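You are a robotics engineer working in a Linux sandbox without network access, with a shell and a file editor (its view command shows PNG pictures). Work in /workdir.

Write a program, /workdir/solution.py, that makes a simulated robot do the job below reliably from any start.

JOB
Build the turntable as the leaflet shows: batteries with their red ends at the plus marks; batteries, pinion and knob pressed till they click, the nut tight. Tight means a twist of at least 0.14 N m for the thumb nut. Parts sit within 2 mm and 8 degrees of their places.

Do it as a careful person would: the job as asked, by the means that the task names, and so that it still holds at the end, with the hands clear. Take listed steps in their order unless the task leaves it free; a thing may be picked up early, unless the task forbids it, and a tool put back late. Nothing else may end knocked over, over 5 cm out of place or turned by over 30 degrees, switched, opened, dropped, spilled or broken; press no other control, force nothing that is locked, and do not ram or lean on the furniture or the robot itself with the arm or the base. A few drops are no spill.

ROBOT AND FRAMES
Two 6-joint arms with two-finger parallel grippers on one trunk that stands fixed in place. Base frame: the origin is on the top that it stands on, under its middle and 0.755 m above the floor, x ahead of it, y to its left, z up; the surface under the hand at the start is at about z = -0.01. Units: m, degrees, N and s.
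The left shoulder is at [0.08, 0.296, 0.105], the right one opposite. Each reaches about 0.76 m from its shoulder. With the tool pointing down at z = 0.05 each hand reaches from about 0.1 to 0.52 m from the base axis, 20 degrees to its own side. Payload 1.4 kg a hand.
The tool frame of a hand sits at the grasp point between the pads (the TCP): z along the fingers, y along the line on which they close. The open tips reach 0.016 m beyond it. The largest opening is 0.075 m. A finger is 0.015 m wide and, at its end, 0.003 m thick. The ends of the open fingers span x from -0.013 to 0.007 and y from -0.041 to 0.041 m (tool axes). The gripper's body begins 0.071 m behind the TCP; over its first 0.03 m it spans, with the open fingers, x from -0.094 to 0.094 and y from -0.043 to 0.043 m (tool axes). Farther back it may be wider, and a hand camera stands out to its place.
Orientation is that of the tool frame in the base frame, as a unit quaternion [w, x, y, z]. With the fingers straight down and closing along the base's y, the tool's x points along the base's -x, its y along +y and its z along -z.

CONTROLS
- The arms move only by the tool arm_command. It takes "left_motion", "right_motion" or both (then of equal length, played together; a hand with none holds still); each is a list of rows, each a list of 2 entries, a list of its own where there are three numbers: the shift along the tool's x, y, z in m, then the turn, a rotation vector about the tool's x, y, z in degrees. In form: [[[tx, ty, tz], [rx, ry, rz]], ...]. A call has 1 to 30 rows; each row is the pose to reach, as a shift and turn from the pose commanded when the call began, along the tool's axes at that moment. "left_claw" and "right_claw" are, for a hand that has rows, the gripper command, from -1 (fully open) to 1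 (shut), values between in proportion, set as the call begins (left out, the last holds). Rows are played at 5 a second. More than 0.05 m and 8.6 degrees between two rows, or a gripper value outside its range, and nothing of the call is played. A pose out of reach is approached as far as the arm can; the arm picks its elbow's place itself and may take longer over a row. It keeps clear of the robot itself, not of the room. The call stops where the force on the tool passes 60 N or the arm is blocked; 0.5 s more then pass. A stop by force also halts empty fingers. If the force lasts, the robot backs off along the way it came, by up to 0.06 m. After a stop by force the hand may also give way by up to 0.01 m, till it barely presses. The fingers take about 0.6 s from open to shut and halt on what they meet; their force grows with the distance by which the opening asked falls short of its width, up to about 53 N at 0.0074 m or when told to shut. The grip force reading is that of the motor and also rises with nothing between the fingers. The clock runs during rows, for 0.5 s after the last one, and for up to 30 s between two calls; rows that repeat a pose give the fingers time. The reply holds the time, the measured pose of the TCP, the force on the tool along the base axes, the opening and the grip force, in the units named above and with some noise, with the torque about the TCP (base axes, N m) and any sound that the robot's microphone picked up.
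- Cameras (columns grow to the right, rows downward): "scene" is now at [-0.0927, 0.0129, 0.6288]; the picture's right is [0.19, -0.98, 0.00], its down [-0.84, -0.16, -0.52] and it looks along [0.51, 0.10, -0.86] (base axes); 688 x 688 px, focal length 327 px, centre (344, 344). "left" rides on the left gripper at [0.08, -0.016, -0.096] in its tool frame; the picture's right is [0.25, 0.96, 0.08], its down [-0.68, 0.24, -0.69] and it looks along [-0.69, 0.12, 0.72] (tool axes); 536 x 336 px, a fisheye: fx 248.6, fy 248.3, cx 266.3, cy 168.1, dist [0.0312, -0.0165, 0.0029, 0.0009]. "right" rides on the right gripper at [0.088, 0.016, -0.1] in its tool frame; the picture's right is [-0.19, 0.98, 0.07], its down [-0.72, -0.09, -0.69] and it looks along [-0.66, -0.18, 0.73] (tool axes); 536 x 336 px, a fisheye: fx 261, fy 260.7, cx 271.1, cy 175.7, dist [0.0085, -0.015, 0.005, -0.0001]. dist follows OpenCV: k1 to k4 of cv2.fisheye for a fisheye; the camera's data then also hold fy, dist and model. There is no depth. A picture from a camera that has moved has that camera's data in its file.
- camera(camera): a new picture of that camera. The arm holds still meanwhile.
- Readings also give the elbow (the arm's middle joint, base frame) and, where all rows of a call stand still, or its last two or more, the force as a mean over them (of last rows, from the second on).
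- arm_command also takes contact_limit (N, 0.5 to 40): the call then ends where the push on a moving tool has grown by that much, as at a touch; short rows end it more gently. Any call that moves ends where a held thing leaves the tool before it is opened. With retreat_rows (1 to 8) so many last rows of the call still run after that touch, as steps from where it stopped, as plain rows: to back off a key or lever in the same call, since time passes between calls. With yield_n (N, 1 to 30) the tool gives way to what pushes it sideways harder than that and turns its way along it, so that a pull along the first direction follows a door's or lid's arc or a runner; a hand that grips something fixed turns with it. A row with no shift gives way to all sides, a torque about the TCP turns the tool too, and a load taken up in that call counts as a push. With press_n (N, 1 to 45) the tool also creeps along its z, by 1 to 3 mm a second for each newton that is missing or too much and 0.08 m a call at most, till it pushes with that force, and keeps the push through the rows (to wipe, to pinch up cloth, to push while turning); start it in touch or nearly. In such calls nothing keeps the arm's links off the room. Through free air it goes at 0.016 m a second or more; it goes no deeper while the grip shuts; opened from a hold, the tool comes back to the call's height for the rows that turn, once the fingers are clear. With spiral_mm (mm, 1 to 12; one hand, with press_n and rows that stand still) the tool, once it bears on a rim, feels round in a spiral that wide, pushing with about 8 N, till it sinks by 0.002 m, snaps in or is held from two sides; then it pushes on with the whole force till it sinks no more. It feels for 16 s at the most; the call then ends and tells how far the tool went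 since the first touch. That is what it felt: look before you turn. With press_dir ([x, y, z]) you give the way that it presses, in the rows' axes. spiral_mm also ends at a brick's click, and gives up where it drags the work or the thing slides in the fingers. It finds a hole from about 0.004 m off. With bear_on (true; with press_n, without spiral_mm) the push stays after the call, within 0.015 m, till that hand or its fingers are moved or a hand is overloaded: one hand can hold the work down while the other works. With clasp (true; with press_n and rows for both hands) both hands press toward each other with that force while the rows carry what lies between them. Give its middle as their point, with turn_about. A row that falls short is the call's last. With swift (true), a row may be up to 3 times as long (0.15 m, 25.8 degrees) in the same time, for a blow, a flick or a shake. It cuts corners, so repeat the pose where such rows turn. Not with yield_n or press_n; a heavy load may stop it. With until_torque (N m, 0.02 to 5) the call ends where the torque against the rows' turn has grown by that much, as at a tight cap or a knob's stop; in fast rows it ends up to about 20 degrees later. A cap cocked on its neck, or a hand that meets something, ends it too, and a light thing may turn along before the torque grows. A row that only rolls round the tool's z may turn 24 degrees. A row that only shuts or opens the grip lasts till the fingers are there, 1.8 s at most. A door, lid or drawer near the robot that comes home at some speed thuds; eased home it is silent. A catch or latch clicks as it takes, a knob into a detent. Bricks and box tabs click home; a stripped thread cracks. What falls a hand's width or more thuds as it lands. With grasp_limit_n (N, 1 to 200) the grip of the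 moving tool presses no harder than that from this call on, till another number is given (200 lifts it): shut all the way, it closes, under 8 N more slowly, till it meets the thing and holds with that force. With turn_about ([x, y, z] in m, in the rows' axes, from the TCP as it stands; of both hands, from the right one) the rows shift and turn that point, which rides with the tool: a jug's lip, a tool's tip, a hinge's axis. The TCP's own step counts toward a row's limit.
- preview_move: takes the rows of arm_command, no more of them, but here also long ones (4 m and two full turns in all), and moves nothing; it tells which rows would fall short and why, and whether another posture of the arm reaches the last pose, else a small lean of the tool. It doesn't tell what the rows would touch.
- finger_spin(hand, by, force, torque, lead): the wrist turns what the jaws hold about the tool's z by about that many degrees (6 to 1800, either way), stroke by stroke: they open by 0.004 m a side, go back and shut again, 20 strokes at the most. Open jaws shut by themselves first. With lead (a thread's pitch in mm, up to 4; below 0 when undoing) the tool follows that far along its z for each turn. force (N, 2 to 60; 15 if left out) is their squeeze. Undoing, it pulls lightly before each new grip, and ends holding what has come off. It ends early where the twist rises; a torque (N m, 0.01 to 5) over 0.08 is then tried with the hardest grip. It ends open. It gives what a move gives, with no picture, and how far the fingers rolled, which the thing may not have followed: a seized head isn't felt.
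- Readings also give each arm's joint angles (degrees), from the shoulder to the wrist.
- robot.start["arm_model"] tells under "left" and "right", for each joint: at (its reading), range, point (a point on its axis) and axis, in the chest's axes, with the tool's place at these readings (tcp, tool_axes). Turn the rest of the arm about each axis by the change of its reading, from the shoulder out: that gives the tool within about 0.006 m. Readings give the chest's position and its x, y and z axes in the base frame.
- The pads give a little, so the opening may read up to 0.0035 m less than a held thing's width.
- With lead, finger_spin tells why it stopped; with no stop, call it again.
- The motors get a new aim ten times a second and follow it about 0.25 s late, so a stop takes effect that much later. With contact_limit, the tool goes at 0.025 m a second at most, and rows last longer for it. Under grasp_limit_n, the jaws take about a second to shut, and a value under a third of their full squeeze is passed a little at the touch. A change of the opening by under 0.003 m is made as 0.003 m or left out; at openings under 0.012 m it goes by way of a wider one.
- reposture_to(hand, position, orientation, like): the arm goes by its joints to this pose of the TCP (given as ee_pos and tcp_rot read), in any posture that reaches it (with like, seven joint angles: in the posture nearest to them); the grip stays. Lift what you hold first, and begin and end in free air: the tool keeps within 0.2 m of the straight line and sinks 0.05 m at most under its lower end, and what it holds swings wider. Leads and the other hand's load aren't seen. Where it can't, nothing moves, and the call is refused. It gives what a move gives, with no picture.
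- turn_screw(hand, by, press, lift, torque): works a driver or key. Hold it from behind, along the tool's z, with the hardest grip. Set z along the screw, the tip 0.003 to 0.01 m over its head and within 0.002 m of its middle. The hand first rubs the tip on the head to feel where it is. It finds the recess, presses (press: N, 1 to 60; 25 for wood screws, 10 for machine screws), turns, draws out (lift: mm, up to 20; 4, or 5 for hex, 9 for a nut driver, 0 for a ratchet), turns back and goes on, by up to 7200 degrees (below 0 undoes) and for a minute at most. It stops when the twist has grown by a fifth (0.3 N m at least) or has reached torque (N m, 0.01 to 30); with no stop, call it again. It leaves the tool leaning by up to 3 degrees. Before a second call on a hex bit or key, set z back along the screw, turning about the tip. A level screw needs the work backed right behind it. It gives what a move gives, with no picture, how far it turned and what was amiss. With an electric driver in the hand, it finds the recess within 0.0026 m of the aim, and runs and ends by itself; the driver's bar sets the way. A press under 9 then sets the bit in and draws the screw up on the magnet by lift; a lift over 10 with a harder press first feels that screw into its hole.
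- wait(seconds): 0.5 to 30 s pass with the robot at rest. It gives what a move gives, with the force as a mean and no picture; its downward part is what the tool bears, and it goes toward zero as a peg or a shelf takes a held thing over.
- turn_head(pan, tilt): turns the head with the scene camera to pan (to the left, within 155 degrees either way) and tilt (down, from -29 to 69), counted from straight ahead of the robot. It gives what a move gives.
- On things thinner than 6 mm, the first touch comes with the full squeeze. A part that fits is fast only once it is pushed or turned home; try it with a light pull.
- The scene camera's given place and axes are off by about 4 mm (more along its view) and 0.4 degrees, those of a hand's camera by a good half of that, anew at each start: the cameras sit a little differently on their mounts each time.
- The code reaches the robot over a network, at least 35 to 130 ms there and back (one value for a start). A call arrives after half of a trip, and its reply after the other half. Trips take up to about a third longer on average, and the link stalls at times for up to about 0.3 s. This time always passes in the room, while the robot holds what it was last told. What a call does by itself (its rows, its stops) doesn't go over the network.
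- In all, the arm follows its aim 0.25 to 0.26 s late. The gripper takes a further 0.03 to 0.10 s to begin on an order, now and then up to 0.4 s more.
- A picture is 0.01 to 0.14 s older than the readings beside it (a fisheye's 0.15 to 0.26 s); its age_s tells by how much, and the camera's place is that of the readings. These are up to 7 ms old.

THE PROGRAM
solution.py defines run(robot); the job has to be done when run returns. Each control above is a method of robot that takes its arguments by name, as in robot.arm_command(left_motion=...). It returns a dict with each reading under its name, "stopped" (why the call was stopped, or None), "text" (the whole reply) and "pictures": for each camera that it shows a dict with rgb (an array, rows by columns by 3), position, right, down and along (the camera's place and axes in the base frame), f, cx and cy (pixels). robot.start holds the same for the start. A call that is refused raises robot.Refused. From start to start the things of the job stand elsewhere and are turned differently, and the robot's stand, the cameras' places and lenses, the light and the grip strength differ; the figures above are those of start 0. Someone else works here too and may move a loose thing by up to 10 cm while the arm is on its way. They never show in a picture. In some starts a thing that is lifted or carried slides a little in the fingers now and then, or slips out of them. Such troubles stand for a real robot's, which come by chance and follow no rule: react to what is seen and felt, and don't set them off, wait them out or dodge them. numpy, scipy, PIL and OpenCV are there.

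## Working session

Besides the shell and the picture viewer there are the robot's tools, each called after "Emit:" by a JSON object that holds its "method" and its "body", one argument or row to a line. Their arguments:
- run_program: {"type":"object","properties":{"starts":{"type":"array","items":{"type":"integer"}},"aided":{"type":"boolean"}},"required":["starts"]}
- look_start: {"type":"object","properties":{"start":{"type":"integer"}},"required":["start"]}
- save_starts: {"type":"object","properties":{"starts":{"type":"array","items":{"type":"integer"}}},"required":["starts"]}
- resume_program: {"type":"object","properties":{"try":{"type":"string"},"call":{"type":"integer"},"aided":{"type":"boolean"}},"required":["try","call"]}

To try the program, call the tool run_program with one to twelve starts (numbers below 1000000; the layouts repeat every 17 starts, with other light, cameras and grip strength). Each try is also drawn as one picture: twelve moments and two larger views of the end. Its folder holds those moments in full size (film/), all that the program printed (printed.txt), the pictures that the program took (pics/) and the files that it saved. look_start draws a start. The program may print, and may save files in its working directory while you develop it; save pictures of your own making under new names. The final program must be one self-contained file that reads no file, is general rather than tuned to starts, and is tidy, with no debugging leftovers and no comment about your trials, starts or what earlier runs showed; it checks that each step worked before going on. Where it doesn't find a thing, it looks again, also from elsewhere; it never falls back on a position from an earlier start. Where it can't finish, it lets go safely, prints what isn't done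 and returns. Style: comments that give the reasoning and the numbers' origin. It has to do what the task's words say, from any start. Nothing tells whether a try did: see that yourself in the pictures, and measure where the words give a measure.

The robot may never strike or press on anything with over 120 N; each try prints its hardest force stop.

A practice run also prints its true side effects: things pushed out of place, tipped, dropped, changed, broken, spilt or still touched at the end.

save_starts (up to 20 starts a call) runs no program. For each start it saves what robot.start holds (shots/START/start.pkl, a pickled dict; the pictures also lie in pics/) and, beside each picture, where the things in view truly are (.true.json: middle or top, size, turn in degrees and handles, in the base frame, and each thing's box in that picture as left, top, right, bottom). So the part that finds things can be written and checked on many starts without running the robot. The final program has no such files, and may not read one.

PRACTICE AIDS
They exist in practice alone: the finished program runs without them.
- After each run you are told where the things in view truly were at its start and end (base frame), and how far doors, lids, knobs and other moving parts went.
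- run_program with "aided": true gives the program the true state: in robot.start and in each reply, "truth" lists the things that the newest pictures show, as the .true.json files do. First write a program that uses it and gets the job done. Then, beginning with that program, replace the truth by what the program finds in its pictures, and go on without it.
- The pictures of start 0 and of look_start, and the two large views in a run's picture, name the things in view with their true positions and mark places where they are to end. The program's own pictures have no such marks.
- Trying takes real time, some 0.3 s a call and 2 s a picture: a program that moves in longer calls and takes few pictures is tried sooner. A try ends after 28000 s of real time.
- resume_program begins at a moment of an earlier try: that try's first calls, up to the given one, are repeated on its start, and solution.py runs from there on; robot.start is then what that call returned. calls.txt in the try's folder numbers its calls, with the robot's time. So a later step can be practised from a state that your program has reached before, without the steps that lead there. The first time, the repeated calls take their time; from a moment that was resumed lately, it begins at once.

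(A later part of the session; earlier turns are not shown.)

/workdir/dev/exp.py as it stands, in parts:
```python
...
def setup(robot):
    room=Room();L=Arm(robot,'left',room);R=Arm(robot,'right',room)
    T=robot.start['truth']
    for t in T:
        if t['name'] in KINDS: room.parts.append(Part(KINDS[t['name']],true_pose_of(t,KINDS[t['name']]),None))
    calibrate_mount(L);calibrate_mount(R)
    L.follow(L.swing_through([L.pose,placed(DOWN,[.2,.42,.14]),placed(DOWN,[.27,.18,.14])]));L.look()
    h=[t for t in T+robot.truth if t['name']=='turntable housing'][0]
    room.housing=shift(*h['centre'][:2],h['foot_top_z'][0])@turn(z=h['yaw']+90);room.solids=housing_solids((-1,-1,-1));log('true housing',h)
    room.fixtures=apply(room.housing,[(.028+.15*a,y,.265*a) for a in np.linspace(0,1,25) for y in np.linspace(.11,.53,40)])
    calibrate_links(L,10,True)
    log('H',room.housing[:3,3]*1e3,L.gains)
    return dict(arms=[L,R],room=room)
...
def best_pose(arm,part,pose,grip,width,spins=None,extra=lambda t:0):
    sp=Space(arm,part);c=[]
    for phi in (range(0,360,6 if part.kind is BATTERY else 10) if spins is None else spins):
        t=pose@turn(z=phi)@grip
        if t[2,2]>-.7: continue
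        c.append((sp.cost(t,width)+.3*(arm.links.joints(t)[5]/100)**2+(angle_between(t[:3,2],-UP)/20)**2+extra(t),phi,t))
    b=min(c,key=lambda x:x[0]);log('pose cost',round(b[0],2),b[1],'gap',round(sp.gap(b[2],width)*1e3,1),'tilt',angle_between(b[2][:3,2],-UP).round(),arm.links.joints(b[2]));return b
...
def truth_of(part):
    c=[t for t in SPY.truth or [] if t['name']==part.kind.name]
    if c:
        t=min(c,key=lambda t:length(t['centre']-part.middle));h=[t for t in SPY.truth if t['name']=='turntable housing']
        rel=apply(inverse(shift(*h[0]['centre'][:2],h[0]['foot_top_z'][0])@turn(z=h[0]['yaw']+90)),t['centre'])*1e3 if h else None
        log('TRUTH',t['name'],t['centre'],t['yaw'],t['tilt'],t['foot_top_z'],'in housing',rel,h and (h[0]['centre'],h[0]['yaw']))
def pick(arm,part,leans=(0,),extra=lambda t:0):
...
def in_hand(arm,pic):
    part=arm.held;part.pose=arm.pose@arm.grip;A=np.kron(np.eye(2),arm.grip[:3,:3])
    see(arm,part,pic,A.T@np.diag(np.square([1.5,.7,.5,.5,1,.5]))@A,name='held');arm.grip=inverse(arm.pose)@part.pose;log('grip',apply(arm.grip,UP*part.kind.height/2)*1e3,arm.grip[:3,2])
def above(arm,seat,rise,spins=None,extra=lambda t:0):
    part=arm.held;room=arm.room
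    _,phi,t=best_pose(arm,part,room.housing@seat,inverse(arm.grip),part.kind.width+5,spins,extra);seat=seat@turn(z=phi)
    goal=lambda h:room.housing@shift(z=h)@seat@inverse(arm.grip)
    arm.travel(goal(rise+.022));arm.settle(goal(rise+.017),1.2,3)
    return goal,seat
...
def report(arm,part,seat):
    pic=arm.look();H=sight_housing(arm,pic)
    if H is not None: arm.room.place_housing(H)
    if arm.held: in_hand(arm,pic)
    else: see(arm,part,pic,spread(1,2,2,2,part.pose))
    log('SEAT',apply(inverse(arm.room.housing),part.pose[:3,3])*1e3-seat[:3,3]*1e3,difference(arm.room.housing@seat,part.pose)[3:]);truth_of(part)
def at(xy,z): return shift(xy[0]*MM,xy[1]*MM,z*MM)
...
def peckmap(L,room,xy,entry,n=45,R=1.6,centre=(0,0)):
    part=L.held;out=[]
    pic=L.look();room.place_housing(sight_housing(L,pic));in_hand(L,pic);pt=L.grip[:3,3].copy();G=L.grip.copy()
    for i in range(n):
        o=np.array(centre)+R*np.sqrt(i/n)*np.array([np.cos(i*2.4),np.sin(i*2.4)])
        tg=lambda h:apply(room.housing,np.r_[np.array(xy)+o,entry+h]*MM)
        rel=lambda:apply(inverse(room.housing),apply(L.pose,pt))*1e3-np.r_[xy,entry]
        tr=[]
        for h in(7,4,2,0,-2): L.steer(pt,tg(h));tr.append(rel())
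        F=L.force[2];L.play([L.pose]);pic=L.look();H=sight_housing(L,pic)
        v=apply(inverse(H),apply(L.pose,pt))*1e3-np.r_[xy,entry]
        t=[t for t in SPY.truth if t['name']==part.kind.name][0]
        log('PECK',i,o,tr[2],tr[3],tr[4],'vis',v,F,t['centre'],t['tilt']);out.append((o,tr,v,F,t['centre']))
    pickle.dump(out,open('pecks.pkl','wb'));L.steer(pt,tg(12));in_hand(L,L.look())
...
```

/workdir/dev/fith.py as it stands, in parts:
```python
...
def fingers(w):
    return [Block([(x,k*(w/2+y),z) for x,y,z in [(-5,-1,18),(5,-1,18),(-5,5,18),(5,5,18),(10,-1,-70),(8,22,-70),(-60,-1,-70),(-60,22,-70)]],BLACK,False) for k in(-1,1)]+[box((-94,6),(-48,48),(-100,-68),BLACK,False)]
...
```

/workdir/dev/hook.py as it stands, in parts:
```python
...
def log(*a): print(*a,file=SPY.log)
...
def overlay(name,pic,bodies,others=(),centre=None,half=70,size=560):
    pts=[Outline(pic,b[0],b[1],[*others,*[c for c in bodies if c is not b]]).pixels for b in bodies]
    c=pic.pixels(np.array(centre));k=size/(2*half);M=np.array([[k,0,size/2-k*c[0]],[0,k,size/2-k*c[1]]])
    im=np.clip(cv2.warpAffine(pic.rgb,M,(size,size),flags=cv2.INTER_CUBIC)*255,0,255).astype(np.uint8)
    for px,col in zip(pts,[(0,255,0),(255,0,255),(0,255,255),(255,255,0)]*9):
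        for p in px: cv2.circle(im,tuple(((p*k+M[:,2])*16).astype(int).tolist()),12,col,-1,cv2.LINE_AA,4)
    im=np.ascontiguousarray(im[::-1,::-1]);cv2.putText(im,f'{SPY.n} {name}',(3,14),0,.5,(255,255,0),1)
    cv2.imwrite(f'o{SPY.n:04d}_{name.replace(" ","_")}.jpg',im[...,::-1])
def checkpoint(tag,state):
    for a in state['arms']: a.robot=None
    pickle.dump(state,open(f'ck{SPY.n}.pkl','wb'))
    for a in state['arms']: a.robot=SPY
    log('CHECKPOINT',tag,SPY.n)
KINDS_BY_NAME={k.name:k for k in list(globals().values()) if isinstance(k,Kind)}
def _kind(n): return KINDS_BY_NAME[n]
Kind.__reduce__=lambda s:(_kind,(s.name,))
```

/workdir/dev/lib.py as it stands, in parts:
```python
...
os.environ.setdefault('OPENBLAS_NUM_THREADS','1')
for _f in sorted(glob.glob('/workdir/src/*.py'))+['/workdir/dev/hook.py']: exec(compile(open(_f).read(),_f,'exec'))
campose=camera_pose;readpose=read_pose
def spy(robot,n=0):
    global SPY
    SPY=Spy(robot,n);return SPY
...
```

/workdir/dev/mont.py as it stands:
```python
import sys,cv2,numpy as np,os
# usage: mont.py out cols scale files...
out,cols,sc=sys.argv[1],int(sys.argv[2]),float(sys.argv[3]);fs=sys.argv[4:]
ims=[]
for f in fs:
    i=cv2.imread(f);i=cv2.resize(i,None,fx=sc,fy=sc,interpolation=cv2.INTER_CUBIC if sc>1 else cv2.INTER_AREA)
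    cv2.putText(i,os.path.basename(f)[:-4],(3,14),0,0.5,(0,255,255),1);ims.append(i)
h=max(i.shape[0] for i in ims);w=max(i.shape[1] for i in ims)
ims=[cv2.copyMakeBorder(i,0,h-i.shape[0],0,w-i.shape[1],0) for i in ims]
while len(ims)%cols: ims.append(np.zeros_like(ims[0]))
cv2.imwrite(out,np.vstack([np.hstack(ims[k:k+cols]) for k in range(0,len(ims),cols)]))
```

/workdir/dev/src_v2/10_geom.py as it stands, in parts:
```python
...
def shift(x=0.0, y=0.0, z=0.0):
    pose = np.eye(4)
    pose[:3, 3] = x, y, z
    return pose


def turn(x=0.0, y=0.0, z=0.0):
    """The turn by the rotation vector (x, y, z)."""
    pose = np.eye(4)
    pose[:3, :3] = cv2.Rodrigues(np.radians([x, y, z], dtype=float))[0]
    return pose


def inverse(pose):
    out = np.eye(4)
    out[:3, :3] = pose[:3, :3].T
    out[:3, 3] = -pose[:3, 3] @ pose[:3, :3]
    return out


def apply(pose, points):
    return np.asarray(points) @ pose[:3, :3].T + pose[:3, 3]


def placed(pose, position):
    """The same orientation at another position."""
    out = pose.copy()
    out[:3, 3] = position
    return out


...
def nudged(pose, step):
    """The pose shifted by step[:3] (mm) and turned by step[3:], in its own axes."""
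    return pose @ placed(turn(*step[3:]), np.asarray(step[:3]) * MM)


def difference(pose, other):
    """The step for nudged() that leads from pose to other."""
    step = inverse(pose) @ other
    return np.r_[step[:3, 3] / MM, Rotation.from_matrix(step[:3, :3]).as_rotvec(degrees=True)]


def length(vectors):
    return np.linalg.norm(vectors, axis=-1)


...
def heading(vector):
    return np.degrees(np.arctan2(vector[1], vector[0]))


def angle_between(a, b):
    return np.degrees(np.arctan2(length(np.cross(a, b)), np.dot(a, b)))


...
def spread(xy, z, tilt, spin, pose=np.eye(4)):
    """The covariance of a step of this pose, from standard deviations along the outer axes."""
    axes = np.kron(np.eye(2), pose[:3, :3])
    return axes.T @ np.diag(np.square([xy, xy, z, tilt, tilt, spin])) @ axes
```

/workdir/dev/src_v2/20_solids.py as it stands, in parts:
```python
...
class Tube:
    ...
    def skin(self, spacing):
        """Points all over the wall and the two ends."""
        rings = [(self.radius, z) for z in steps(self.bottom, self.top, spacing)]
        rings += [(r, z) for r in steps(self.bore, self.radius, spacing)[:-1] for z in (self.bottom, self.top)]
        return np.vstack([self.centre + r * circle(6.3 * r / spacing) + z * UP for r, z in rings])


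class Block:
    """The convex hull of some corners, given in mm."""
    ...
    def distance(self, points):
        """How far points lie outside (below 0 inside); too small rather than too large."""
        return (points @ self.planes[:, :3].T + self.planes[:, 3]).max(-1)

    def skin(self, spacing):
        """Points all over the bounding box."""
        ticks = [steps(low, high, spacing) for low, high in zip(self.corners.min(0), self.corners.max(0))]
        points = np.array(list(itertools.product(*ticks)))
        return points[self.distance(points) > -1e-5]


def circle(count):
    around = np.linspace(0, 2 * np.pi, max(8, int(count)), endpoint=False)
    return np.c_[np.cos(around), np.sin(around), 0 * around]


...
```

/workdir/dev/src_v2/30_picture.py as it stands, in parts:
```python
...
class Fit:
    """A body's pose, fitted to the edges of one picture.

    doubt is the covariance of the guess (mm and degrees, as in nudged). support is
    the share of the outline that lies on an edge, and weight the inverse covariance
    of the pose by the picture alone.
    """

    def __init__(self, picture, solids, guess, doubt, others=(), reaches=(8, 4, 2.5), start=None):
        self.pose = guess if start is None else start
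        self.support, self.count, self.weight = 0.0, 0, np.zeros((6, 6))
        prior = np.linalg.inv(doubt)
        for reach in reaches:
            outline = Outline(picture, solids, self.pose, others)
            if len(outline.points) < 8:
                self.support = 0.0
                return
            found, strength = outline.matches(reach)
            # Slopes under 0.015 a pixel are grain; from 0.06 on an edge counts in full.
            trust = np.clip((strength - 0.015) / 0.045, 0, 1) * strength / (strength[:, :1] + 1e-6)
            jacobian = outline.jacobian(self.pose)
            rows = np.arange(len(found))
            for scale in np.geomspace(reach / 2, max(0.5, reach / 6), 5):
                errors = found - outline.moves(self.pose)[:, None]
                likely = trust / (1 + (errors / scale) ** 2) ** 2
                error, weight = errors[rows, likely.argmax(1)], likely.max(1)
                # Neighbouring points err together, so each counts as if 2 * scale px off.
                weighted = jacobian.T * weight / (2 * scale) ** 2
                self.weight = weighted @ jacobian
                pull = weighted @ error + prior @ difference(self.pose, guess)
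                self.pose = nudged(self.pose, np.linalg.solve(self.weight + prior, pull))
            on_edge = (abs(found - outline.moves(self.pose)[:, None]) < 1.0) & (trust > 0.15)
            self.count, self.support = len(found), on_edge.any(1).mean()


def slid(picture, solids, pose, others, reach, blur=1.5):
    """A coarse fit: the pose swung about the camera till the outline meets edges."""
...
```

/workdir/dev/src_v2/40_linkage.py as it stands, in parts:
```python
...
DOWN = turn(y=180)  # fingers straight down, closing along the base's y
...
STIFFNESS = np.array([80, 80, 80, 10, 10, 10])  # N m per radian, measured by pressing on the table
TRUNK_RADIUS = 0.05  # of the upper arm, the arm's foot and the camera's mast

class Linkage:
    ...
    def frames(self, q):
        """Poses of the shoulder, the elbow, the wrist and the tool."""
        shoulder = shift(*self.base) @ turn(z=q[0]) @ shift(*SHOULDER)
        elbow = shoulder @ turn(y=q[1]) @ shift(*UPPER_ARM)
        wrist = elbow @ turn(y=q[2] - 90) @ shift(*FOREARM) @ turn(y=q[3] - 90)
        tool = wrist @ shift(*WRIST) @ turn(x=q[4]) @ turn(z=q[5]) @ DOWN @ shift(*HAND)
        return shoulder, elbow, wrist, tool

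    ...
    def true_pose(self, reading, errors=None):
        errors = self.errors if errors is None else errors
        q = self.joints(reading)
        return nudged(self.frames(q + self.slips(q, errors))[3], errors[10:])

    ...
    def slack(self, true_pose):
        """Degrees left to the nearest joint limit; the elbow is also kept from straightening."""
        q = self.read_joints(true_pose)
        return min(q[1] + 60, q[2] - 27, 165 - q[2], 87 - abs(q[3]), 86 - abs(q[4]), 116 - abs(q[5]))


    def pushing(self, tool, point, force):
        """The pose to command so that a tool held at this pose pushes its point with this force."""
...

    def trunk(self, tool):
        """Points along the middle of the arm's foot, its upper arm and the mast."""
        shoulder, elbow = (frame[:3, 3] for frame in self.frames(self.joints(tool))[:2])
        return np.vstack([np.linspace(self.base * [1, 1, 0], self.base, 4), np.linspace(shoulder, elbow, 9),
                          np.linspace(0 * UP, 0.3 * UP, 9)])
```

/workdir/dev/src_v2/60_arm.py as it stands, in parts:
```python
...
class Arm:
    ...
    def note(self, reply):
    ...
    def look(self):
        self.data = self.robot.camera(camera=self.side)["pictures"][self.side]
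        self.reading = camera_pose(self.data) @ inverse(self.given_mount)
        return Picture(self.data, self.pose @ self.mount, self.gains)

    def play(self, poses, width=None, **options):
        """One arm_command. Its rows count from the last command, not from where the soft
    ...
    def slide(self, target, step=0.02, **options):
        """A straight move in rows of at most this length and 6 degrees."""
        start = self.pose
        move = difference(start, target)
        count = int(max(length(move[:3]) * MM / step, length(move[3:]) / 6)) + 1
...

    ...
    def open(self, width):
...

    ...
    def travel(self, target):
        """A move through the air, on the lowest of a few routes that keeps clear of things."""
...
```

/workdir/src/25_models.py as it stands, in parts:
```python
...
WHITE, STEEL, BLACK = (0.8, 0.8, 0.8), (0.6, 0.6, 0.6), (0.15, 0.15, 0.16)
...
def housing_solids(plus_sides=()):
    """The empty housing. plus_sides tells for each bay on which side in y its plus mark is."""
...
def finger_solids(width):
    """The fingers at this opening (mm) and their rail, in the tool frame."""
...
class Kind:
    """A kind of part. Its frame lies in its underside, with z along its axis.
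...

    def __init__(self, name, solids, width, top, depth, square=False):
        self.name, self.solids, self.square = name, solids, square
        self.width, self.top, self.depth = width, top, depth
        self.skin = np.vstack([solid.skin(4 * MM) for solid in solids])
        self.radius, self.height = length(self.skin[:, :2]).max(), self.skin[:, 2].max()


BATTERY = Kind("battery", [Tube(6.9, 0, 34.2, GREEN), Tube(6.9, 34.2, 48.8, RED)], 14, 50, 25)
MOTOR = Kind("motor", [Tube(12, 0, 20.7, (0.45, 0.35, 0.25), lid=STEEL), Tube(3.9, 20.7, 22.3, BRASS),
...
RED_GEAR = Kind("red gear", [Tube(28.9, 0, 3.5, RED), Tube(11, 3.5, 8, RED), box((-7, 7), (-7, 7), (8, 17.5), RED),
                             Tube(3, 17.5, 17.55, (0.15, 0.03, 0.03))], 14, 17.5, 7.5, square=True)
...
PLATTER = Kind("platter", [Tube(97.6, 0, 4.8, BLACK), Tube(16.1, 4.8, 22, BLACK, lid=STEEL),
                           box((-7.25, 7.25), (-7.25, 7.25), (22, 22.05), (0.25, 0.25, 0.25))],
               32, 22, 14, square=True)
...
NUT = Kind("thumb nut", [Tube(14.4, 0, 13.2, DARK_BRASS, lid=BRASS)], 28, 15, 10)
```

View /tmp/m.png

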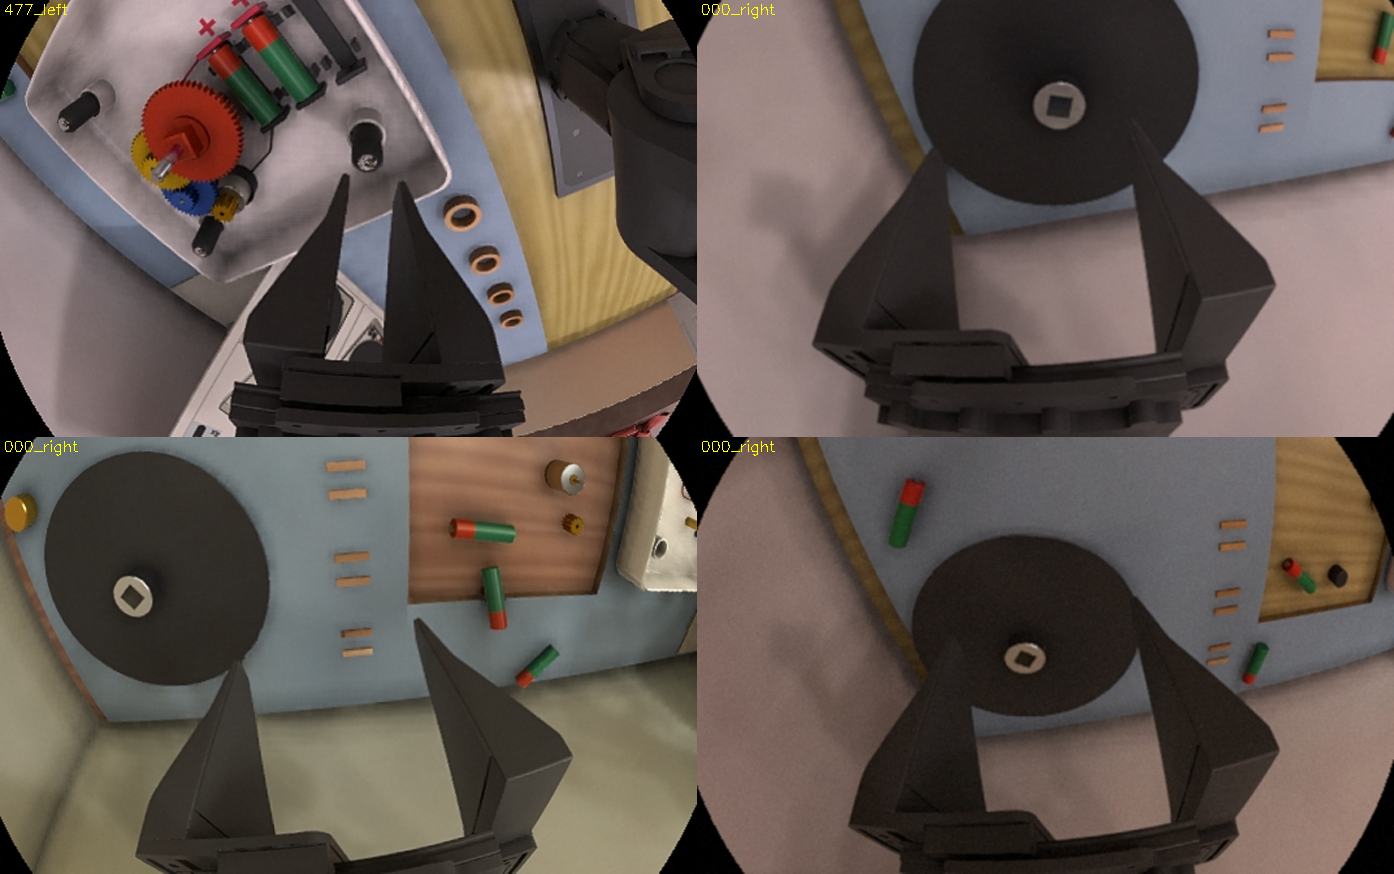

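```bash
cd /workdir; cat > src/50_room.py <<'E'


# ----------------------------------------------------------------------------
# What is known of the room, and how much space a hand has in it.
# ----------------------------------------------------------------------------

CRAMPED = 8


class Trouble(Exception):
    """A step didn't work."""


class Part:
    """A part that has been seen."""

    def __init__(self, kind, pose):
        self.kind, self.pose = kind, pose
        self.seat = None  # its pose in the housing's frame, once it is built in

    @property
    def middle(self):
        return apply(self.pose, self.kind.middle)


@functools.cache
def hand_shell(width):
    """The hand's blocks at this opening, each with the gap (m) that it should keep."""
    rail, *fingers = finger_solids(width)
    camera = Block([(x, y, z) for y in (-42, 42) for x, z in
                    ((97, -83), (113, -100), (85, -130), (-10, -130), (-10, -105))], BLACK)
    wrist = box((-80, -8), (-36, 36), (-230, -100), BLACK)
    # The farther from the fingertips, the less exactly the hand is steered.
    return [*zip(fingers, np.array([0, 1, 3] * 2) * MM), (rail, 4 * MM), (camera, 4 * MM), (wrist, 8 * MM)]


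class Room:
    def __init__(self):
        self.housing = None
        self.parts = []  # the housing is one of them
        self.fixtures = np.zeros((0, 3))  # points on whatever else stands on the table
        self.walls = np.zeros((0, 4))  # planes behind which a wall may be
        self.level = 0.0  # of the board

    def place(self, part, pose):
        part.pose = pose
        for other in self.parts:
            if other.seat is not None:
                other.pose = self.housing.pose @ other.seat

    def loose(self, kind):
        return [part for part in self.parts if part.kind is kind and part.seat is None]

    def beside(self, part, eye):
        """Solids and poses of the other parts that may hide this one or stand behind it."""
        def cone(thing):
            return np.degrees(np.arcsin(min(1, thing.kind.reach / length(thing.middle - eye))))

        return [(other.kind.solids, other.pose) for other in self.parts if other is not part
                and angle_between(part.middle - eye, other.middle - eye) < cone(part) + cone(other)]

    def points(self, without=None):
        return np.vstack([self.fixtures, *(apply(part.pose, part.kind.skin)
                                           for part in self.parts if part is not without)])


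class Space:
    """Rates poses of one hand by how cramped they are, with things standing as they do now."""

    def __init__(self, arm, without=None):
        self.links, self.room = arm.links, arm.room
        self.points = self.room.points(without or arm.held)

    def gap(self, tool, width, enough=0.02):
        """The hand's least gap to things and the table, beyond what its blocks should keep."""
        shell = hand_shell(round(width))
        gaps = [apply(tool, block.corners)[:, 2].min() - self.room.level - keep for block, keep in shell if keep]
        local = apply(inverse(tool), self.points)
        local = local[(local[:, 2] < 0.016 + enough) & (abs(local[:, 1]) < 0.065 + enough)
                      & (abs(local[:, 0]) < 0.115 + enough)]
        if len(local):
            gaps += [block.distance(local).min() - keep for block, keep in shell]
        return min(enough, *gaps)

    def load_gap(self, kind, pose):
        """The least gap between things and a carried part."""
        local = apply(inverse(pose), self.points) - kind.middle
        return np.maximum(length(local[:, :2]) - kind.radius, abs(local[:, 2]) - kind.height / 2).min()

    def strain(self, tool, width):
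        """The cost of being near a joint limit, the robot itself or a wall."""
        slack = self.links.slack(tool)
        if slack < 0:
            return np.inf
        shell = hand_shell(round(width))
        trunk, wrist = self.links.limbs(tool)
        own = apply(inverse(tool), trunk)
        near = min(block.distance(own).min() for block, _ in shell) - LIMB_RADIUS
        hand = apply(tool, np.vstack([block.corners for block, _ in shell]))
        outermost = np.vstack([hand, wrist + LIMB_RADIUS * circle(16)])
        to_wall = -(outermost @ self.room.walls[:, :3].T + self.room.walls[:, 3]).max(initial=-1)
        return short(slack, 6) + 4 * short(near, 0.02) + 4 * short(to_wall, 0.008)

    def cost(self, tool, width, enough=0.005):
        """0 for a roomy pose. From about CRAMPED on, the hand is likely to touch something."""
        strain = self.strain(tool, width)
        return strain if strain > 4 * CRAMPED else strain + 4 * short(self.gap(tool, width, enough), enough)


def short(value, enough):
    """0 while the value is enough; 1 when it is down to nothing."""
    return max(0.0, 1 - value / enough) ** 2
E
python - <<'E'
p='/workdir/src/40_linkage.py';s=open(p).read()
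s=s.replace("TRUNK_RADIUS = 0.05  # of the upper arm, the arm's foot and the camera's mast","LIMB_RADIUS = 0.05  # covers the arm's links, its foot and the camera's mast")
a=s.index("    def trunk")
s=s[:a]+'''    def limbs(self, tool):
        """Points along the arm's foot, its upper arm and the mast; and the wrist joint."""
        shoulder, elbow, wrist, _ = (frame[:3, 3] for frame in self.frames(self.joints(tool)))
        return np.vstack([np.linspace(self.base * [1, 1, 0], self.base, 4), np.linspace(shoulder, elbow, 9),
                          np.linspace(0 * UP, 0.3 * UP, 9)]), wrist
'''
s=s.replace("abs(q[5]))\n\n\n","abs(q[5]))\n\n")
open(p,'w').write(s)
p='/workdir/src/25_models.py';s=open(p).read()
s=s.replace("self.skin[:, 2].max()\n","self.skin[:, 2].max()\n        self.middle = UP * self.height / 2\n        self.reach = length(self.skin - self.middle).max()\n")
s=s.replace("def __init__(self, name, solids, width, top, depth, square=False)","def __init__(self, name, solids, width=0, top=0, depth=0, square=False)")
s=s.replace('BATTERY = Kind(','HOUSING = Kind("housing", housing_solids(), square=True)\nBATTERY = Kind(')
open(p,'w').write(s)
E
cat > src/70_calibrate.py <<'E'


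# ----------------------------------------------------------------------------
# Calibration: the fingers show how a camera sits on its hand, and a big part,
# seen from many sides, how the hand's true pose differs from its readings.
# ----------------------------------------------------------------------------

def calibrate_mount(arm):
    picture = arm.look()
    solids, tool = arm.hand
    # The camera's given place is good to 2.3 mm. Its turn can't be told from a shift here.
    fit = Fit(picture, solids, tool, spread(2.3, 2.3, 0.1, 0.1), start=slid(picture, solids, tool, (), 15))
    log('mount', arm.side, difference(tool, fit.pose), fit.support)
    arm.mount = inverse(fit.pose) @ picture.pose


def viewpoint(arm, point, height, yaw, pitch=0.0, roll=0.0, sight=27.0):
    """The tool pose, this high above a point, from which the camera sees it clear of the fingers.

    yaw counts from the direction in which the arm reaches out; pitch leans the fingers
    away from the camera; sight is the angle between the line of sight and the fingers.
    """
    tool = turn(z=heading(point - arm.links.base) + yaw) @ turn(y=-pitch) @ turn(x=roll) @ DOWN
    eye = apply(tool, arm.mount[:3, 3] * [1, 0, 1])
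    ray = apply(tool @ turn(y=-sight), UP)
    return placed(tool, point - eye + ray * (height + eye[2]) / ray[2])


def sight(arm, part, picture, doubt, slide=0):
    """Fits a part near its last pose, after sliding its outline by up to so many px."""
    solids, others = part.kind.solids, [arm.hand, *arm.room.beside(part, picture.eye)]
    start, reaches = part.pose, (6, 4, 2.5)
    if slide:
        start = slid(picture, solids, part.pose, others, slide)
    if slide > 20:
        reaches = (10, *reaches)
    fit = Fit(picture, solids, part.pose, doubt, others, reaches, start)
    log('sight', part.kind.name, (fit.pose - part.pose)[:3, 3] / MM, difference(part.pose, fit.pose)[3:], round(fit.support, 2), fit.count)
    return fit


def solve_links(arm, part, sightings):
    """Fits the arm's errors and the part's pose to sightings of (reading, pose in the tool frame, scale)."""
    links = arm.links
    level = placed(turn(z=heading(part.pose[:3, 0])), part.pose[:3, 3])

    def misfit(values):
        pose = nudged(level, values[-6:])
        errors = [scale @ difference(pose, links.true_pose(reading, values[:-6]) @ seen)
                  for reading, seen, scale in sightings]
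        return np.r_[np.ravel(errors), (values[:-6] - links.USUAL) / links.SPREAD,
                     values[-6:] / [40, 40, 20, 0.1, 0.1, 10]]

    result = least_squares(misfit, np.r_[links.errors, np.zeros(6)], loss="soft_l1", f_scale=2, max_nfev=12)
    log('links', result.x, result.fun[:-22].reshape(-1, 6).std(0))
    links.errors, part.pose = result.x[:-6], nudged(level, result.x[-6:])


def varied_views(arm, point, count):
    """Roomy tool poses that look at a point, with joint angles as different as can be."""
    space = Space(arm)
    views = [viewpoint(arm, point, *view) for view in itertools.product(
        (0.09, 0.13), range(-100, 101, 25), (-15, 0, 20, 35), (-20, 0, 20), (22, 34))]
    views = [view for view in views if space.cost(view, OPEN, enough=0.035) < 1]
    # The arm's big joints count double, as they move the hand farther.
    joints = np.array([arm.links.joints(view) for view in views]).reshape(-1, 6) * [2, 2, 2, 1, 1, 0.5]
    chosen = [length(joints - joints.mean(0)).argmin()] if views else []
    while len(chosen) < min(count, len(views)):
        chosen.append(length(joints[:, None] - joints[chosen]).min(1).argmax())
    return [views[i] for i in chosen[:1] + sorted(chosen[1:], key=lambda i: joints[i, 5])]


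def calibrate_links(arm, part, count):
    sightings = []
    for view in varied_views(arm, apply(part.pose, 0.02 * UP), count):
        arm.travel(view)
        fit = sight(arm, part, arm.look(), spread(30, 30, 6, 10), slide=40)
        if fit.support > 0.55 and fit.count > 40:
            # Backlash adds about 1 mm and 0.2 degrees to the doubt of the fit itself.
            scale = np.linalg.inv(np.linalg.cholesky(fit.doubt + spread(1, 1, 0.2, 0.2)))
            sightings.append((arm.reading, inverse(arm.pose) @ fit.pose, scale))
            solve_links(arm, part, sightings)
E
python - <<'E'
p='/workdir/src/30_picture.py';s=open(p).read()
s=s.replace('''    the share of the outline that lies on an edge, and weight the inverse covariance
    of the pose by the picture alone.''','''    the share of the outline's points that lie on an edge, and count their number.''')
s=s.replace("doubt is the covariance of the guess (mm and degrees, as in nudged). support is","doubt is the covariance of a pose (mm and degrees, as in nudged). support is")
s=s.replace("self.support, self.count, self.weight = 0.0, 0, np.zeros((6, 6))","self.support, self.count, self.doubt = 0.0, 0, doubt")
s=s.replace('''                self.weight = weighted @ jacobian
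''','''                self.doubt = np.linalg.inv(weighted @ jacobian + prior)
''').replace("np.linalg.solve(self.weight + prior, pull))","self.doubt @ pull)")
open(p,'w').write(s)
E
cat > dev/exp2.py <<'E'
# experiments on the new core
def convert(st):
    old=st['room'];room=Room();room.housing=Part(Kind('housing',housing_solids((-1,)*3),square=True),old.housing@shift(z=MM))
    room.parts=[room.housing]+old.parts;room.fixtures=old.fixtures;room.level=room.housing.pose[2,3]
    for p in old.parts:
        if p.seat is not None: p.seat=shift(z=-MM)@p.seat
        if p.kind is RED_GEAR: p.seat=placed(turn(z=heading((inverse(old.housing)@p.pose)[:3,0])),p.seat[:3,3])
    H=room.housing.pose
    room.walls=np.array([np.r_[n,-n@H[:3,3]-d] for n,d in((H[:3,0],.228),(-H[:3,1],.66),(H[:3,1],.55))])
    st['room']=room
    for a in st['arms']: a.room=room
    return st
def resume(robot,f):
    n=int(f.split('ck')[-1][:-4]);r=spy(robot,n);st=pickle.load(open('/workdir/runs/'+f,'rb'))
    if not isinstance(st['room'].housing,Part): convert(st)
    for a in st['arms']: a.robot=r;a.note(r.start)
    return r,st
def see(arm,part,pic,doubt,reach=0,name='see'):
    f=sight(arm,part,pic,doubt,reach);part.pose=f.pose;part.doubt=f.doubt;h=arm.room.housing
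    overlay(name,pic,[(part.kind.solids,f.pose),(h.kind.solids,h.pose)],[arm.hand,*[(p.kind.solids,p.pose) for p in arm.room.parts if p is not part and p is not h]],part.middle,240 if part.kind is PLATTER else 70)
    return f
def sight_housing(arm,pic):
    f=sight(arm,arm.room.housing,pic,spread(2,2,.4,.4));return f.pose if f.support>.55 and f.count>40 else None
def measure(arm,xy,entry):
    room=arm.room;pic=arm.look();H=sight_housing(arm,pic)
    if H is not None: room.place(room.housing,H)
    in_hand(arm,pic)
    return apply(inverse(room.housing.pose),arm.held.pose[:3,3])*1e3-np.r_[xy,entry],pic
def lower(arm,dist):
    lag=0;z0=arm.pose[2,3]
    while lag<3.5 and z0-arm.pose[2,3]<dist:
        z=arm.pose[2,3];arm.play([shift(z=-.004)@arm.pose]*2);lag=max(0,lag*.7+4+(arm.pose[2,3]-z)/MM);log('SINK',arm.pose[2,3],lag,arm.force)
    arm.play([shift(z=lag*MM)@arm.pose]*2)
def ferry(R,part,xy,z):
    pick(R,part);_,phi,t=best_pose(R,part,shift(*xy,z),inverse(R.grip),part.kind.width+14)
    R.travel(shift(z=.05)@t);R.slide(shift(z=.016)@t);lower(R,.04);R.held=None;R.open(part.kind.width+14);R.slide(shift(z=.06)@R.pose)
    see(R,part,R.look(),spread(3,3,2,3));truth_of(part)
E
sed -i 's/room\.housing@/room.housing.pose@/g; s/room\.housing\[/room.housing.pose[/g; s/inverse(room\.housing)/inverse(room.housing.pose)/g; s/inverse(arm\.room\.housing)/inverse(arm.room.housing.pose)/g; s/arm\.room\.place_housing(H)/arm.room.place(arm.room.housing,H)/' dev/exp.py
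echo "exec(compile(open('/workdir/dev/exp2.py').read(),'exp2.py','exec'))" >> dev/lib.py
python - <<'E'
p='/workdir/dev/hook.py';s=open(p).read()
s=s.replace("Kind.__reduce__=lambda s:(_kind,(s.name,))","Kind.__reduce__=lambda s:(_kind,(s.name,)) if KINDS_BY_NAME[s.name] is s else (Kind,(s.name,s.solids,s.width,s.top,s.depth,s.square))")
open(p,'w').write(s)
E
cat > solution.py <<'E'
import sys;sys.path.insert(0,'/workdir/dev')
from lib import *
def run(robot):
    robot,st=resume(robot,'021_start15/ck427.pkl');L,R=st['arms'];room=st['room'];R.gains=L.gains
    home=R.pose;P=room.loose(PLATTER)[0]
    calibrate_links(R,P,8);log('P',P.pose[:3,3]*1e3,heading(P.pose[:3,0]));truth_of(P)
    ferry(R,room.loose(NUT)[0],(.16,.05),room.level-.009)
    ferry(R,P,(.2,-.09),room.level-.009)
    R.travel(placed(DOWN,[.25,-.33,.13]));checkpoint('ferried',st)
    pick(L,P);checkpoint('picked',st)
    red=[p for p in room.parts if p.kind is RED_GEAR][0]
    goal,seat=above(L,placed(red.seat,[0,0,.0534]),.025,(0,90,180,270))
    log('PECK',measure(L,(0,0),63)[0]);truth_of(P);checkpoint('above platter',st)
E
```

```text
(no output)
```

Emit:
{"method": "resume_program", "body": {
  "try": "021_start15",
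  "call": 427,
  "aided": true
}}

```text
start 15: the program ran to its end; ended at 637 s after 98 calls; force stops 0; side effects: none; picture: runs/022_start15/film.png
truly, at the start (base frame, m): motor middle [0.298, 0.035, 0.01], turned 68.0 degrees; blue gear middle [0.072, 0.583, 0.001], turned -70.0 degrees; yellow gear middle [0.236, 0.394, 0.01], turned 74.0 degrees; red gear middle [0.243, 0.458, 0.012], turned 129.0 degrees; ball post middle [0.182, 0.376, 0.026], turned 33.0 degrees; ball post middle [0.16, 0.412, 0.026], turned 126.0 degrees; ball post middle [0.149, 0.451, 0.026], turned 88.0 degrees; ball post middle [0.221, 0.578, 0.026], turned 123.0 degrees; platter middle [0.421, -0.283, 0.014], turned 73.0 degrees; pinion middle [0.188, -0.034, 0.0], turned -94.0 degrees; battery middle [0.459, 0.073, 0.01], turned -25.0 degrees; battery middle [0.162, 0.053, 0.001], turned -78.0 degrees; battery middle [0.378, 0.009, 0.001], turned -6.0 degrees; thumb nut middle [0.22, -0.346, 0.011], turned -86.0 degrees; speed knob middle [0.251, 0.029, 0.002], turned 50.0 degrees; turntable leaflet middle [0.384, 0.547, 0.136], turned -86.0 degrees
truly, at the end (base frame, m): motor middle [0.311, 0.273, 0.025], turned 84.0 degrees; blue gear middle [0.326, 0.251, 0.039], turned -136.0 degrees; yellow gear middle [0.318, 0.223, 0.046], turned -18.0 degrees; red gear middle [0.282, 0.22, 0.057], turned -16.0 degrees; ball post middle [0.343, 0.286, 0.032], turned -116.0 degrees; ball post middle [0.351, 0.163, 0.032], turned -17.0 degrees; ball post middle [0.219, 0.155, 0.032], turned -7.0 degrees; ball post middle [0.212, 0.279, 0.032], turned 113.0 degrees; platter middle [0.421, -0.283, 0.014], turned 73.0 degrees; pinion middle [0.311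, 0.273, 0.038], turned -26.0 degrees; battery middle [0.459, 0.072, 0.011], turned -25.0 degrees; battery middle [0.23, 0.217, 0.021], turned -88.0 degrees; battery middle [0.256, 0.219, 0.021], turned -87.0 degrees; thumb nut middle [0.175, 0.042, 0.002], turned -51.0 degrees; speed knob middle [0.251, 0.029, 0.002], turned 50.0 degrees; turntable housing middle [0.282, 0.221, 0.046], turned -87.0 degrees
```

```bash
cd /workdir; dev/l 220 | grep -v "^  #" | sed 's/ (\[0.*//'
```

```text
/workdir/runs/022_start15
route 0 7
sight platter [ 2.13 -2.78 -0.16] [-1.41  0.31 -1.6 ] 1.0 205
links [ 0.    0.11  0.1   0.82  0.89 -0.11  0.05  0.11  0.61  0.5  -0.    0.   -0.02 -0.    0.02  0.   -0.3   5.41 -3.72 -0.    0.   -1.35] [0. 0. 0. 0. 0. 0.]
route 0.2 12
sight platter [ 0.94  1.   -1.53] [-0.61  0.26 -0.25] 1.0 237
links [-0.01 -0.19  0.17  1.09  1.34  1.1   0.04  0.12  0.57  0.49 -0.09  0.19  0.15 -0.02 -0.06 -0.03  1.42  2.48  0.45  0.    0.    0.95] [0.32 0.14 0.31 0.28 0.03 0.08]
route 0.1 9
sight platter [-0.09  0.61  0.16] [ 0.11 -0.78  1.36] 0.96 204
links [-0.    0.    0.27  1.01  1.38  1.4   0.02  0.12  0.53  0.45  0.03  0.2  -0.09 -0.04 -0.17 -0.03  0.13  0.28 -0.59  0.04 -0.01  0.39] [0.33 0.23 0.19 0.11 1.1  0.1 ]
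route 0 5
sight platter [ 0.02  0.79 -0.11] [ 0.44 -0.73  2.56] 0.97 195
links [-0.    0.27  0.36  0.81  1.45  1.81 -0.    0.13  0.63  0.37  0.1   0.16 -0.4  -0.11 -0.33 -0.03  0.47 -0.1  -0.75  0.08 -0.    0.52] [0.46 0.26 0.16 0.43 0.91 0.18]
route 0 5
sight platter [ 0.08 -2.49 -1.51] [ 0.54  0.1  -1.36] 0.99 203
links [-0.    0.03  0.48  0.62  1.55  2.18  0.02  0.14  0.59  0.31  0.3   0.25 -0.25 -0.17 -0.37 -0.04  0.55 -0.32 -0.62  0.11 -0.02  0.22] [0.89 0.57 0.14 0.59 0.7  0.22]
route 0.0 7
sight platter [-1.95 -1.68 -1.12] [-0.02  0.16 -1.35] 0.97 215
links [ 0.    0.06  0.23  1.13  1.64  1.94  0.02  0.1   0.51  0.26  0.23  0.31  0.4  -0.12 -0.42 -0.04 -0.34  0.23  1.21  0.12 -0.03 -0.53] [0.79 0.58 0.27 0.65 0.71 0.27]
route 0 8
sight platter [-0.64 -0.03  0.14] [-0.14  0.01 -0.49] 1.0 217
links [ 0.    0.06  0.26  1.08  1.65  1.93  0.02  0.1   0.53  0.26  0.14  0.23  0.2  -0.13 -0.42 -0.04 -0.1   0.2  -0.14  0.13 -0.04 -0.14] [0.73 0.55 0.25 0.67 0.67 0.26]
route 1.2 18
sight platter [ 0.33 -1.49  0.24] [ 0.29 -0.21 -0.91] 1.0 201
links [ 0.    0.07  0.27  1.06  1.62  1.89  0.02  0.1   0.51  0.26 -0.28  0.18  0.03 -0.1  -0.39 -0.03 -0.38 -0.43  0.25  0.14 -0.04 -0.17] [0.75 0.6  0.24 0.62 0.68 0.27]
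P [ 414.04 -279.3    -0.91] 72.88792590248917
TRUTH platter [0.421, -0.283, 0.014] 73.0 0 [0.003, 0.025] in housing [ 112.48 -509.59   11.  ]
pose cost 0.66 120 gap 20.0 tilt 0.0 [ -6.21 -11.92 138.69  53.23   0.    40.21]
route 5.9 11
sight thumb nut [-6.72  1.59 -1.33] [ 0.04 -0.02  0.  ] 0.57 54
sight thumb nut [-0.2  -0.31 -0.52] [ 0.02 -0.01  0.  ] 0.31 62
sight thumb nut [ 0.25 -0.16 -2.62] [-0.06 -0.03 -0.  ] 0.92 85
TRUTH thumb nut [0.221, -0.346, 0.011] -86.0 0 [0.003, 0.018] in housing [ -90.54 -562.03    8.  ]
sight thumb nut [-0.02 -0.65 -0.25] [-0.12  0.01  0.  ] 0.97 64
grip [-0.57 -0.54 17.  ] [-0.  0. -1.]
TRUTH thumb nut [0.219, -0.347, 0.048] -87.0 0 [0.041, 0.056] in housing [ -92.59 -562.93   45.  ]
pose cost 0.0 310 gap 14.8 tilt 0.0 [73.71 33.07 86.82 59.89 -0.01 -3.6 ]
route 0.7 18
SINK 0.05013761439571692 4.097273290870288 [0.7 0.4 0.2]
sight thumb nut [-0.24  0.19 -0.01] [-0.  0.  0.] 0.04 55
TRUTH thumb nut [0.175, 0.042, 0.002] -51.0 0 [-0.006, 0.009] in housing [-116.17 -172.16   -1.  ]
pose cost 0.0 290 gap 20.0 tilt 0.0 [ 3.25 31.07 88.31 60.74  0.09 -0.37]
route 0 17
sight platter [ 0.13  0.63 -0.54] [-0.1  -0.43  0.13] 1.0 207
sight platter [-0.43 -0.24 -0.25] [-0.01 -0.01  0.02] 0.99 218
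sight platter [ 0.33 -1.76  0.36] [-0.3   0.19 -0.19] 0.99 286
TRUTH platter [0.421, -0.283, 0.014] 73.0 0 [0.003, 0.025] in housing [ 112.48 -509.59   11.  ]
sight platter [-0.54 -0.02 -0.  ] [-0.1  -0.02 -0.  ] 0.02 258
grip [-10.46   0.04  38.31] [ 0.01  0.   -1.  ]
TRUTH platter [0.421, -0.283, 0.014] 73.0 0 [0.003, 0.025] in housing [ 112.48 -509.59   11.  ]
pose cost 0.0 120 gap 20.0 tilt 0.0 [ 55.69   6.52 117.11  56.65   0.21  -3.27]
route 0 11
SINK 0.05905354386378878 0.09027693027187 [ 0.  -0.6  0.6]
SINK 0.053898220426209835 0 [-0.5 -0.1  0.4]
SINK 0.04951888488088093 0 [ 0.2 -0.2  1. ]
SINK 0.04513532054113158 0 [1.7 2.  1.5]
SINK 0.04187727538866144 0.7419548475298652 [-0.1  0.2  0.7]
SINK 0.03798110843611815 0.6232014407276121 [-0.6  0.6  0. ]
SINK 0.03380934111807317 0.26447369046434943 [-0.3  0.   0.8]
SINK 0.029851392755093735 0.22718322034561034 [1.2 0.1 0. ]
SINK 0.02469534241614523 0 [0.8 0.8 1.7]
SINK 0.021800448167057142 1.1051057509119109 [-0.2  0.7  0.1]
sight platter [0.45 0.64 0.59] [-0.14  0.21  0.01] 0.03 234
TRUTH platter [0.421, -0.283, 0.014] 73.0 0 [0.003, 0.025] in housing [ 112.48 -509.59   11.  ]
route 0.6 10
CHECKPOINT ferried 501
pose cost 0.0 170 gap 6.4 tilt 1.0 [-70.58  45.91  69.5   64.2    1.29   0.68]
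route 0.7 18
sight platter [ 4.96 -1.58  0.08] [-0.01 -0.02  0.18] 0.06 266
sight platter [0.09 0.23 0.25] [ 0.01  0.   -0.03] 0.1 287
sight platter [0.01 0.04 0.04] [-0.01  0.03  0.03] 0.03 323
TRUTH platter [0.421, -0.283, 0.014] 73.0 0 [0.003, 0.025] in housing [ 112.48 -509.59   11.  ]
sight platter [-0.14  0.   -0.03] [ 0.02 -0.    0.  ] 0.06 282
grip [-7.83 -0.12 28.65] [ 0.03 -0.   -1.  ]
TRUTH platter [0.421, -0.283, 0.014] 73.0 0 [0.003, 0.025] in housing [ 112.48 -509.59   11.  ]
CHECKPOINT picked 521
pose cost 0.1 180 gap 14.8 tilt 2.0 [-18.05   1.62 110.25  69.74  -0.51  11.84]
route 1.4 15
sight housing [ 0.91 -0.1   0.13] [-0.    0.03  0.04] 0.92 53
sight platter [-0.77 -0.09 -0.03] [0.18 0.29 0.01] 0.11 282
grip [-7.02 -0.27 28.71] [ 0.03 -0.   -1.  ]
PECK [-1.44  0.23 32.52]
TRUTH platter [0.421, -0.283, 0.014] 73.0 0 [0.003, 0.025] in housing [ 112.43 -510.58   11.  ]
CHECKPOINT above platter 525
```

```bash
cd /workdir; dev/l 330 | sed -n '/^grip \[-0.57/,/^grip \[-10/p' | grep "^  #" | sed 's/stopped in.*| stopped/stopped/'; cd runs/022_start15; python ../../dev/mont.py /tmp/m.png 3 0.7 $(ls o0*.jpg | head -9)
```

```text
  #458 t557.7 r 19 [-170.6  371.6  -21.5]  -> [168.9  57.6  69.5] F [-1.1, -1.3, -0.8] w 27.2 53.7  hardest press of base, trunk or arm so far: 61 N | stops so far: 1
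  #459 t558.7 r 3 [ 3.6  4.4 33.9]  -> [167.9  55.6  53.7] F [0.4, 3.0, 0.5] w 27.2 53.6  right hand out of reach, approached as far as the arm can: row 2 (row 2: the arm would meet the other arm; short by 0.017 m and 0.0 degrees) | hardest press of base, trunk or arm so far: 61 N | stops so far: 1
  #460 t559.5 r 2 [0.1 0.1 4. ]  -> [167.2  56.   53.8] F [0.7, 0.4, 0.2] w 27.2 54.2  right hand out of reach, approached as far as the arm can: row 1 (row 1: the arm would meet the other arm; short by 0.005 m and 0.0 degrees) | hardest press of base, trunk or arm so far: 61 N | stops so far: 1
  #461 t560.5 r 2 [-0.1 -0.1 -4.1]  -> [166.5  54.5  54.6] F [-1.0, -1.5, -1.8] w 27.2 54.2  hardest press of base, trunk or arm so far: 61 N | stops so far: 1
  #462 t561.7 r 2 [ 0. -0.  0.] {'claw': -0.12} -> [166.7  54.7  55.3] F [-1.3, -1.8, -1.2] w 42.0 0.0  hardest press of base, trunk or arm so far: 61 N | stops so far: 1
  #463 t563.3 r 5 [ -0.7  -2.  -60. ]  -> [166.   51.8 115.4] F [-0.7, -1.4, -1.5] w 42.0 0.1  hardest press of base, trunk or arm so far: 61 N | stops so far: 1
  #465 t566.8 r 18 [ 262.7 -381.1   34. ]  -> [ 402.1 -176.4   97.9] F [-0.9, -0.9, -0.1] w 42.0 0.1 stopped in ro
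  #466 t567.8 r 2 [0. 0. 0.] {'claw': -0.23} -> [ 403.1 -176.3   97.6] F [1.5, 1.3, 1.5] w 46.2 0.1  hardest press of base, trunk or arm so far: 61 N | stops so far: 2
  #468 t569.0 r 7 [  22.9 -103.7   34.3]  -> [ 402.2 -188.    94.7] F [-1.5, -0.4, -0.3] w 46.2 0.0 stopped in row 
  #470 t570.3 r 7 [ 14.8 -93.5  52.6]  -> [ 401.8 -197.8   90.4] F [3.4, 0.6, 0.8] w 46.2 0.0 stopped in row 3 (rig
  #471 t571.5 r 6 [  8.3 -84.7  48.6]  -> [ 402.3 -203.6   85. ] F [-0.3, 0.6, -0.3] w 46.2 0.0 stopped in row 3 (r
  #472 t572.5 r 6 [  4.6 -79.5  42.7]  -> [ 402.5 -211.1   79.9] F [-1.8, -0.7, -0.2] w 46.2 0.0 stopped in row 3 (
  #473 t573.7 r 6 [  0.9 -72.6  37.3]  -> [ 401.8 -216.    78.1] F [0.3, 0.1, -0.2] w 46.2 0.1 stopped in row 3 (right hand): the arm was blocked (forearm on something outside); the commanded pose is now the measured one the right forearm leant on something, up to 16 N | hardest press of base, trunk or arm so far: 61 N | stops s
  #474 t574.9 r 5 [ -2.6 -68.2  35.1]  -> [ 401.2 -224.3   73.5] F [0.2, -0.3, 0.1] w 46.2 0.0 stopped in row 4 (ri
  #475 t576.3 r 5 [ -7.8 -60.2  30.2]  -> [ 402.  -250.4   64.9] F [3.2, 0.4, 0.3] w 46.2 0.0 stopped in row 5 (rig
  #476 t578.0 r 4 [-16.  -33.4  21.1]  -> [ 402.9 -254.    63.7] F [3.5, 0.6, 1.3] w 46.2 0.1 stopped in row 4 (ri
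  #477 t579.5 r 3 [-16.2 -29.5  19.6]  -> [ 403.8 -261.5   62.2] F [0.1, 0.8, 0.0] w 46.2 0.0 stopped in row 3 (ri
  #478 t581.0 r 4 [-16.8 -21.4  36.9]  -> [ 408.8 -263.1   56.6] F [0.3, 0.4, 0.3] w 46.2 0.1 stopped in row 4 (ri
  #479 t582.2 r 3 [-11.3 -19.3  31.6]  -> [ 410.6 -266.8   51.7] F [-7.2, 4.3, 4.1] w 46.2 0.1  the right forearm leant on something, up to 25 N | hardest press of base, trunk or arm so far: 61 N | stops so far: 12
  #480 t583.7 r 3 [-10.  -15.5  26.6]  -> [ 408.2 -269.1   51.8] F [-0.9, -0.3, 1.0] w 46.2 0.0 stopped in row 3 (right hand): the arm was blocked (forearm on something outside); the commanded pose is now the measured one the right forearm leant on something, up to 55 N | hardest press of base, trunk or arm so far: 61 N | stops 
  #482 t585.7 r 5 [ 0. -0.  0.] {'claw': 1.0} -> [ 410.1 -268.7   51.5] F [-0.3, 0.4, 0.2] w 0.0 41.3  hardest press of base, trunk or arm so far: 61 N | stops so far: 13
  #483 t587.1 r 4 [ -0.7  -1.  -40.1]  -> [ 398.3 -269.8   82. ] F [-1.8, 0.4, -2.0] w 0.0 41.4  the right forearm leant on something, up to 11 N | hardest press of base, trunk or arm so far: 61 N | stops so far: 13
```

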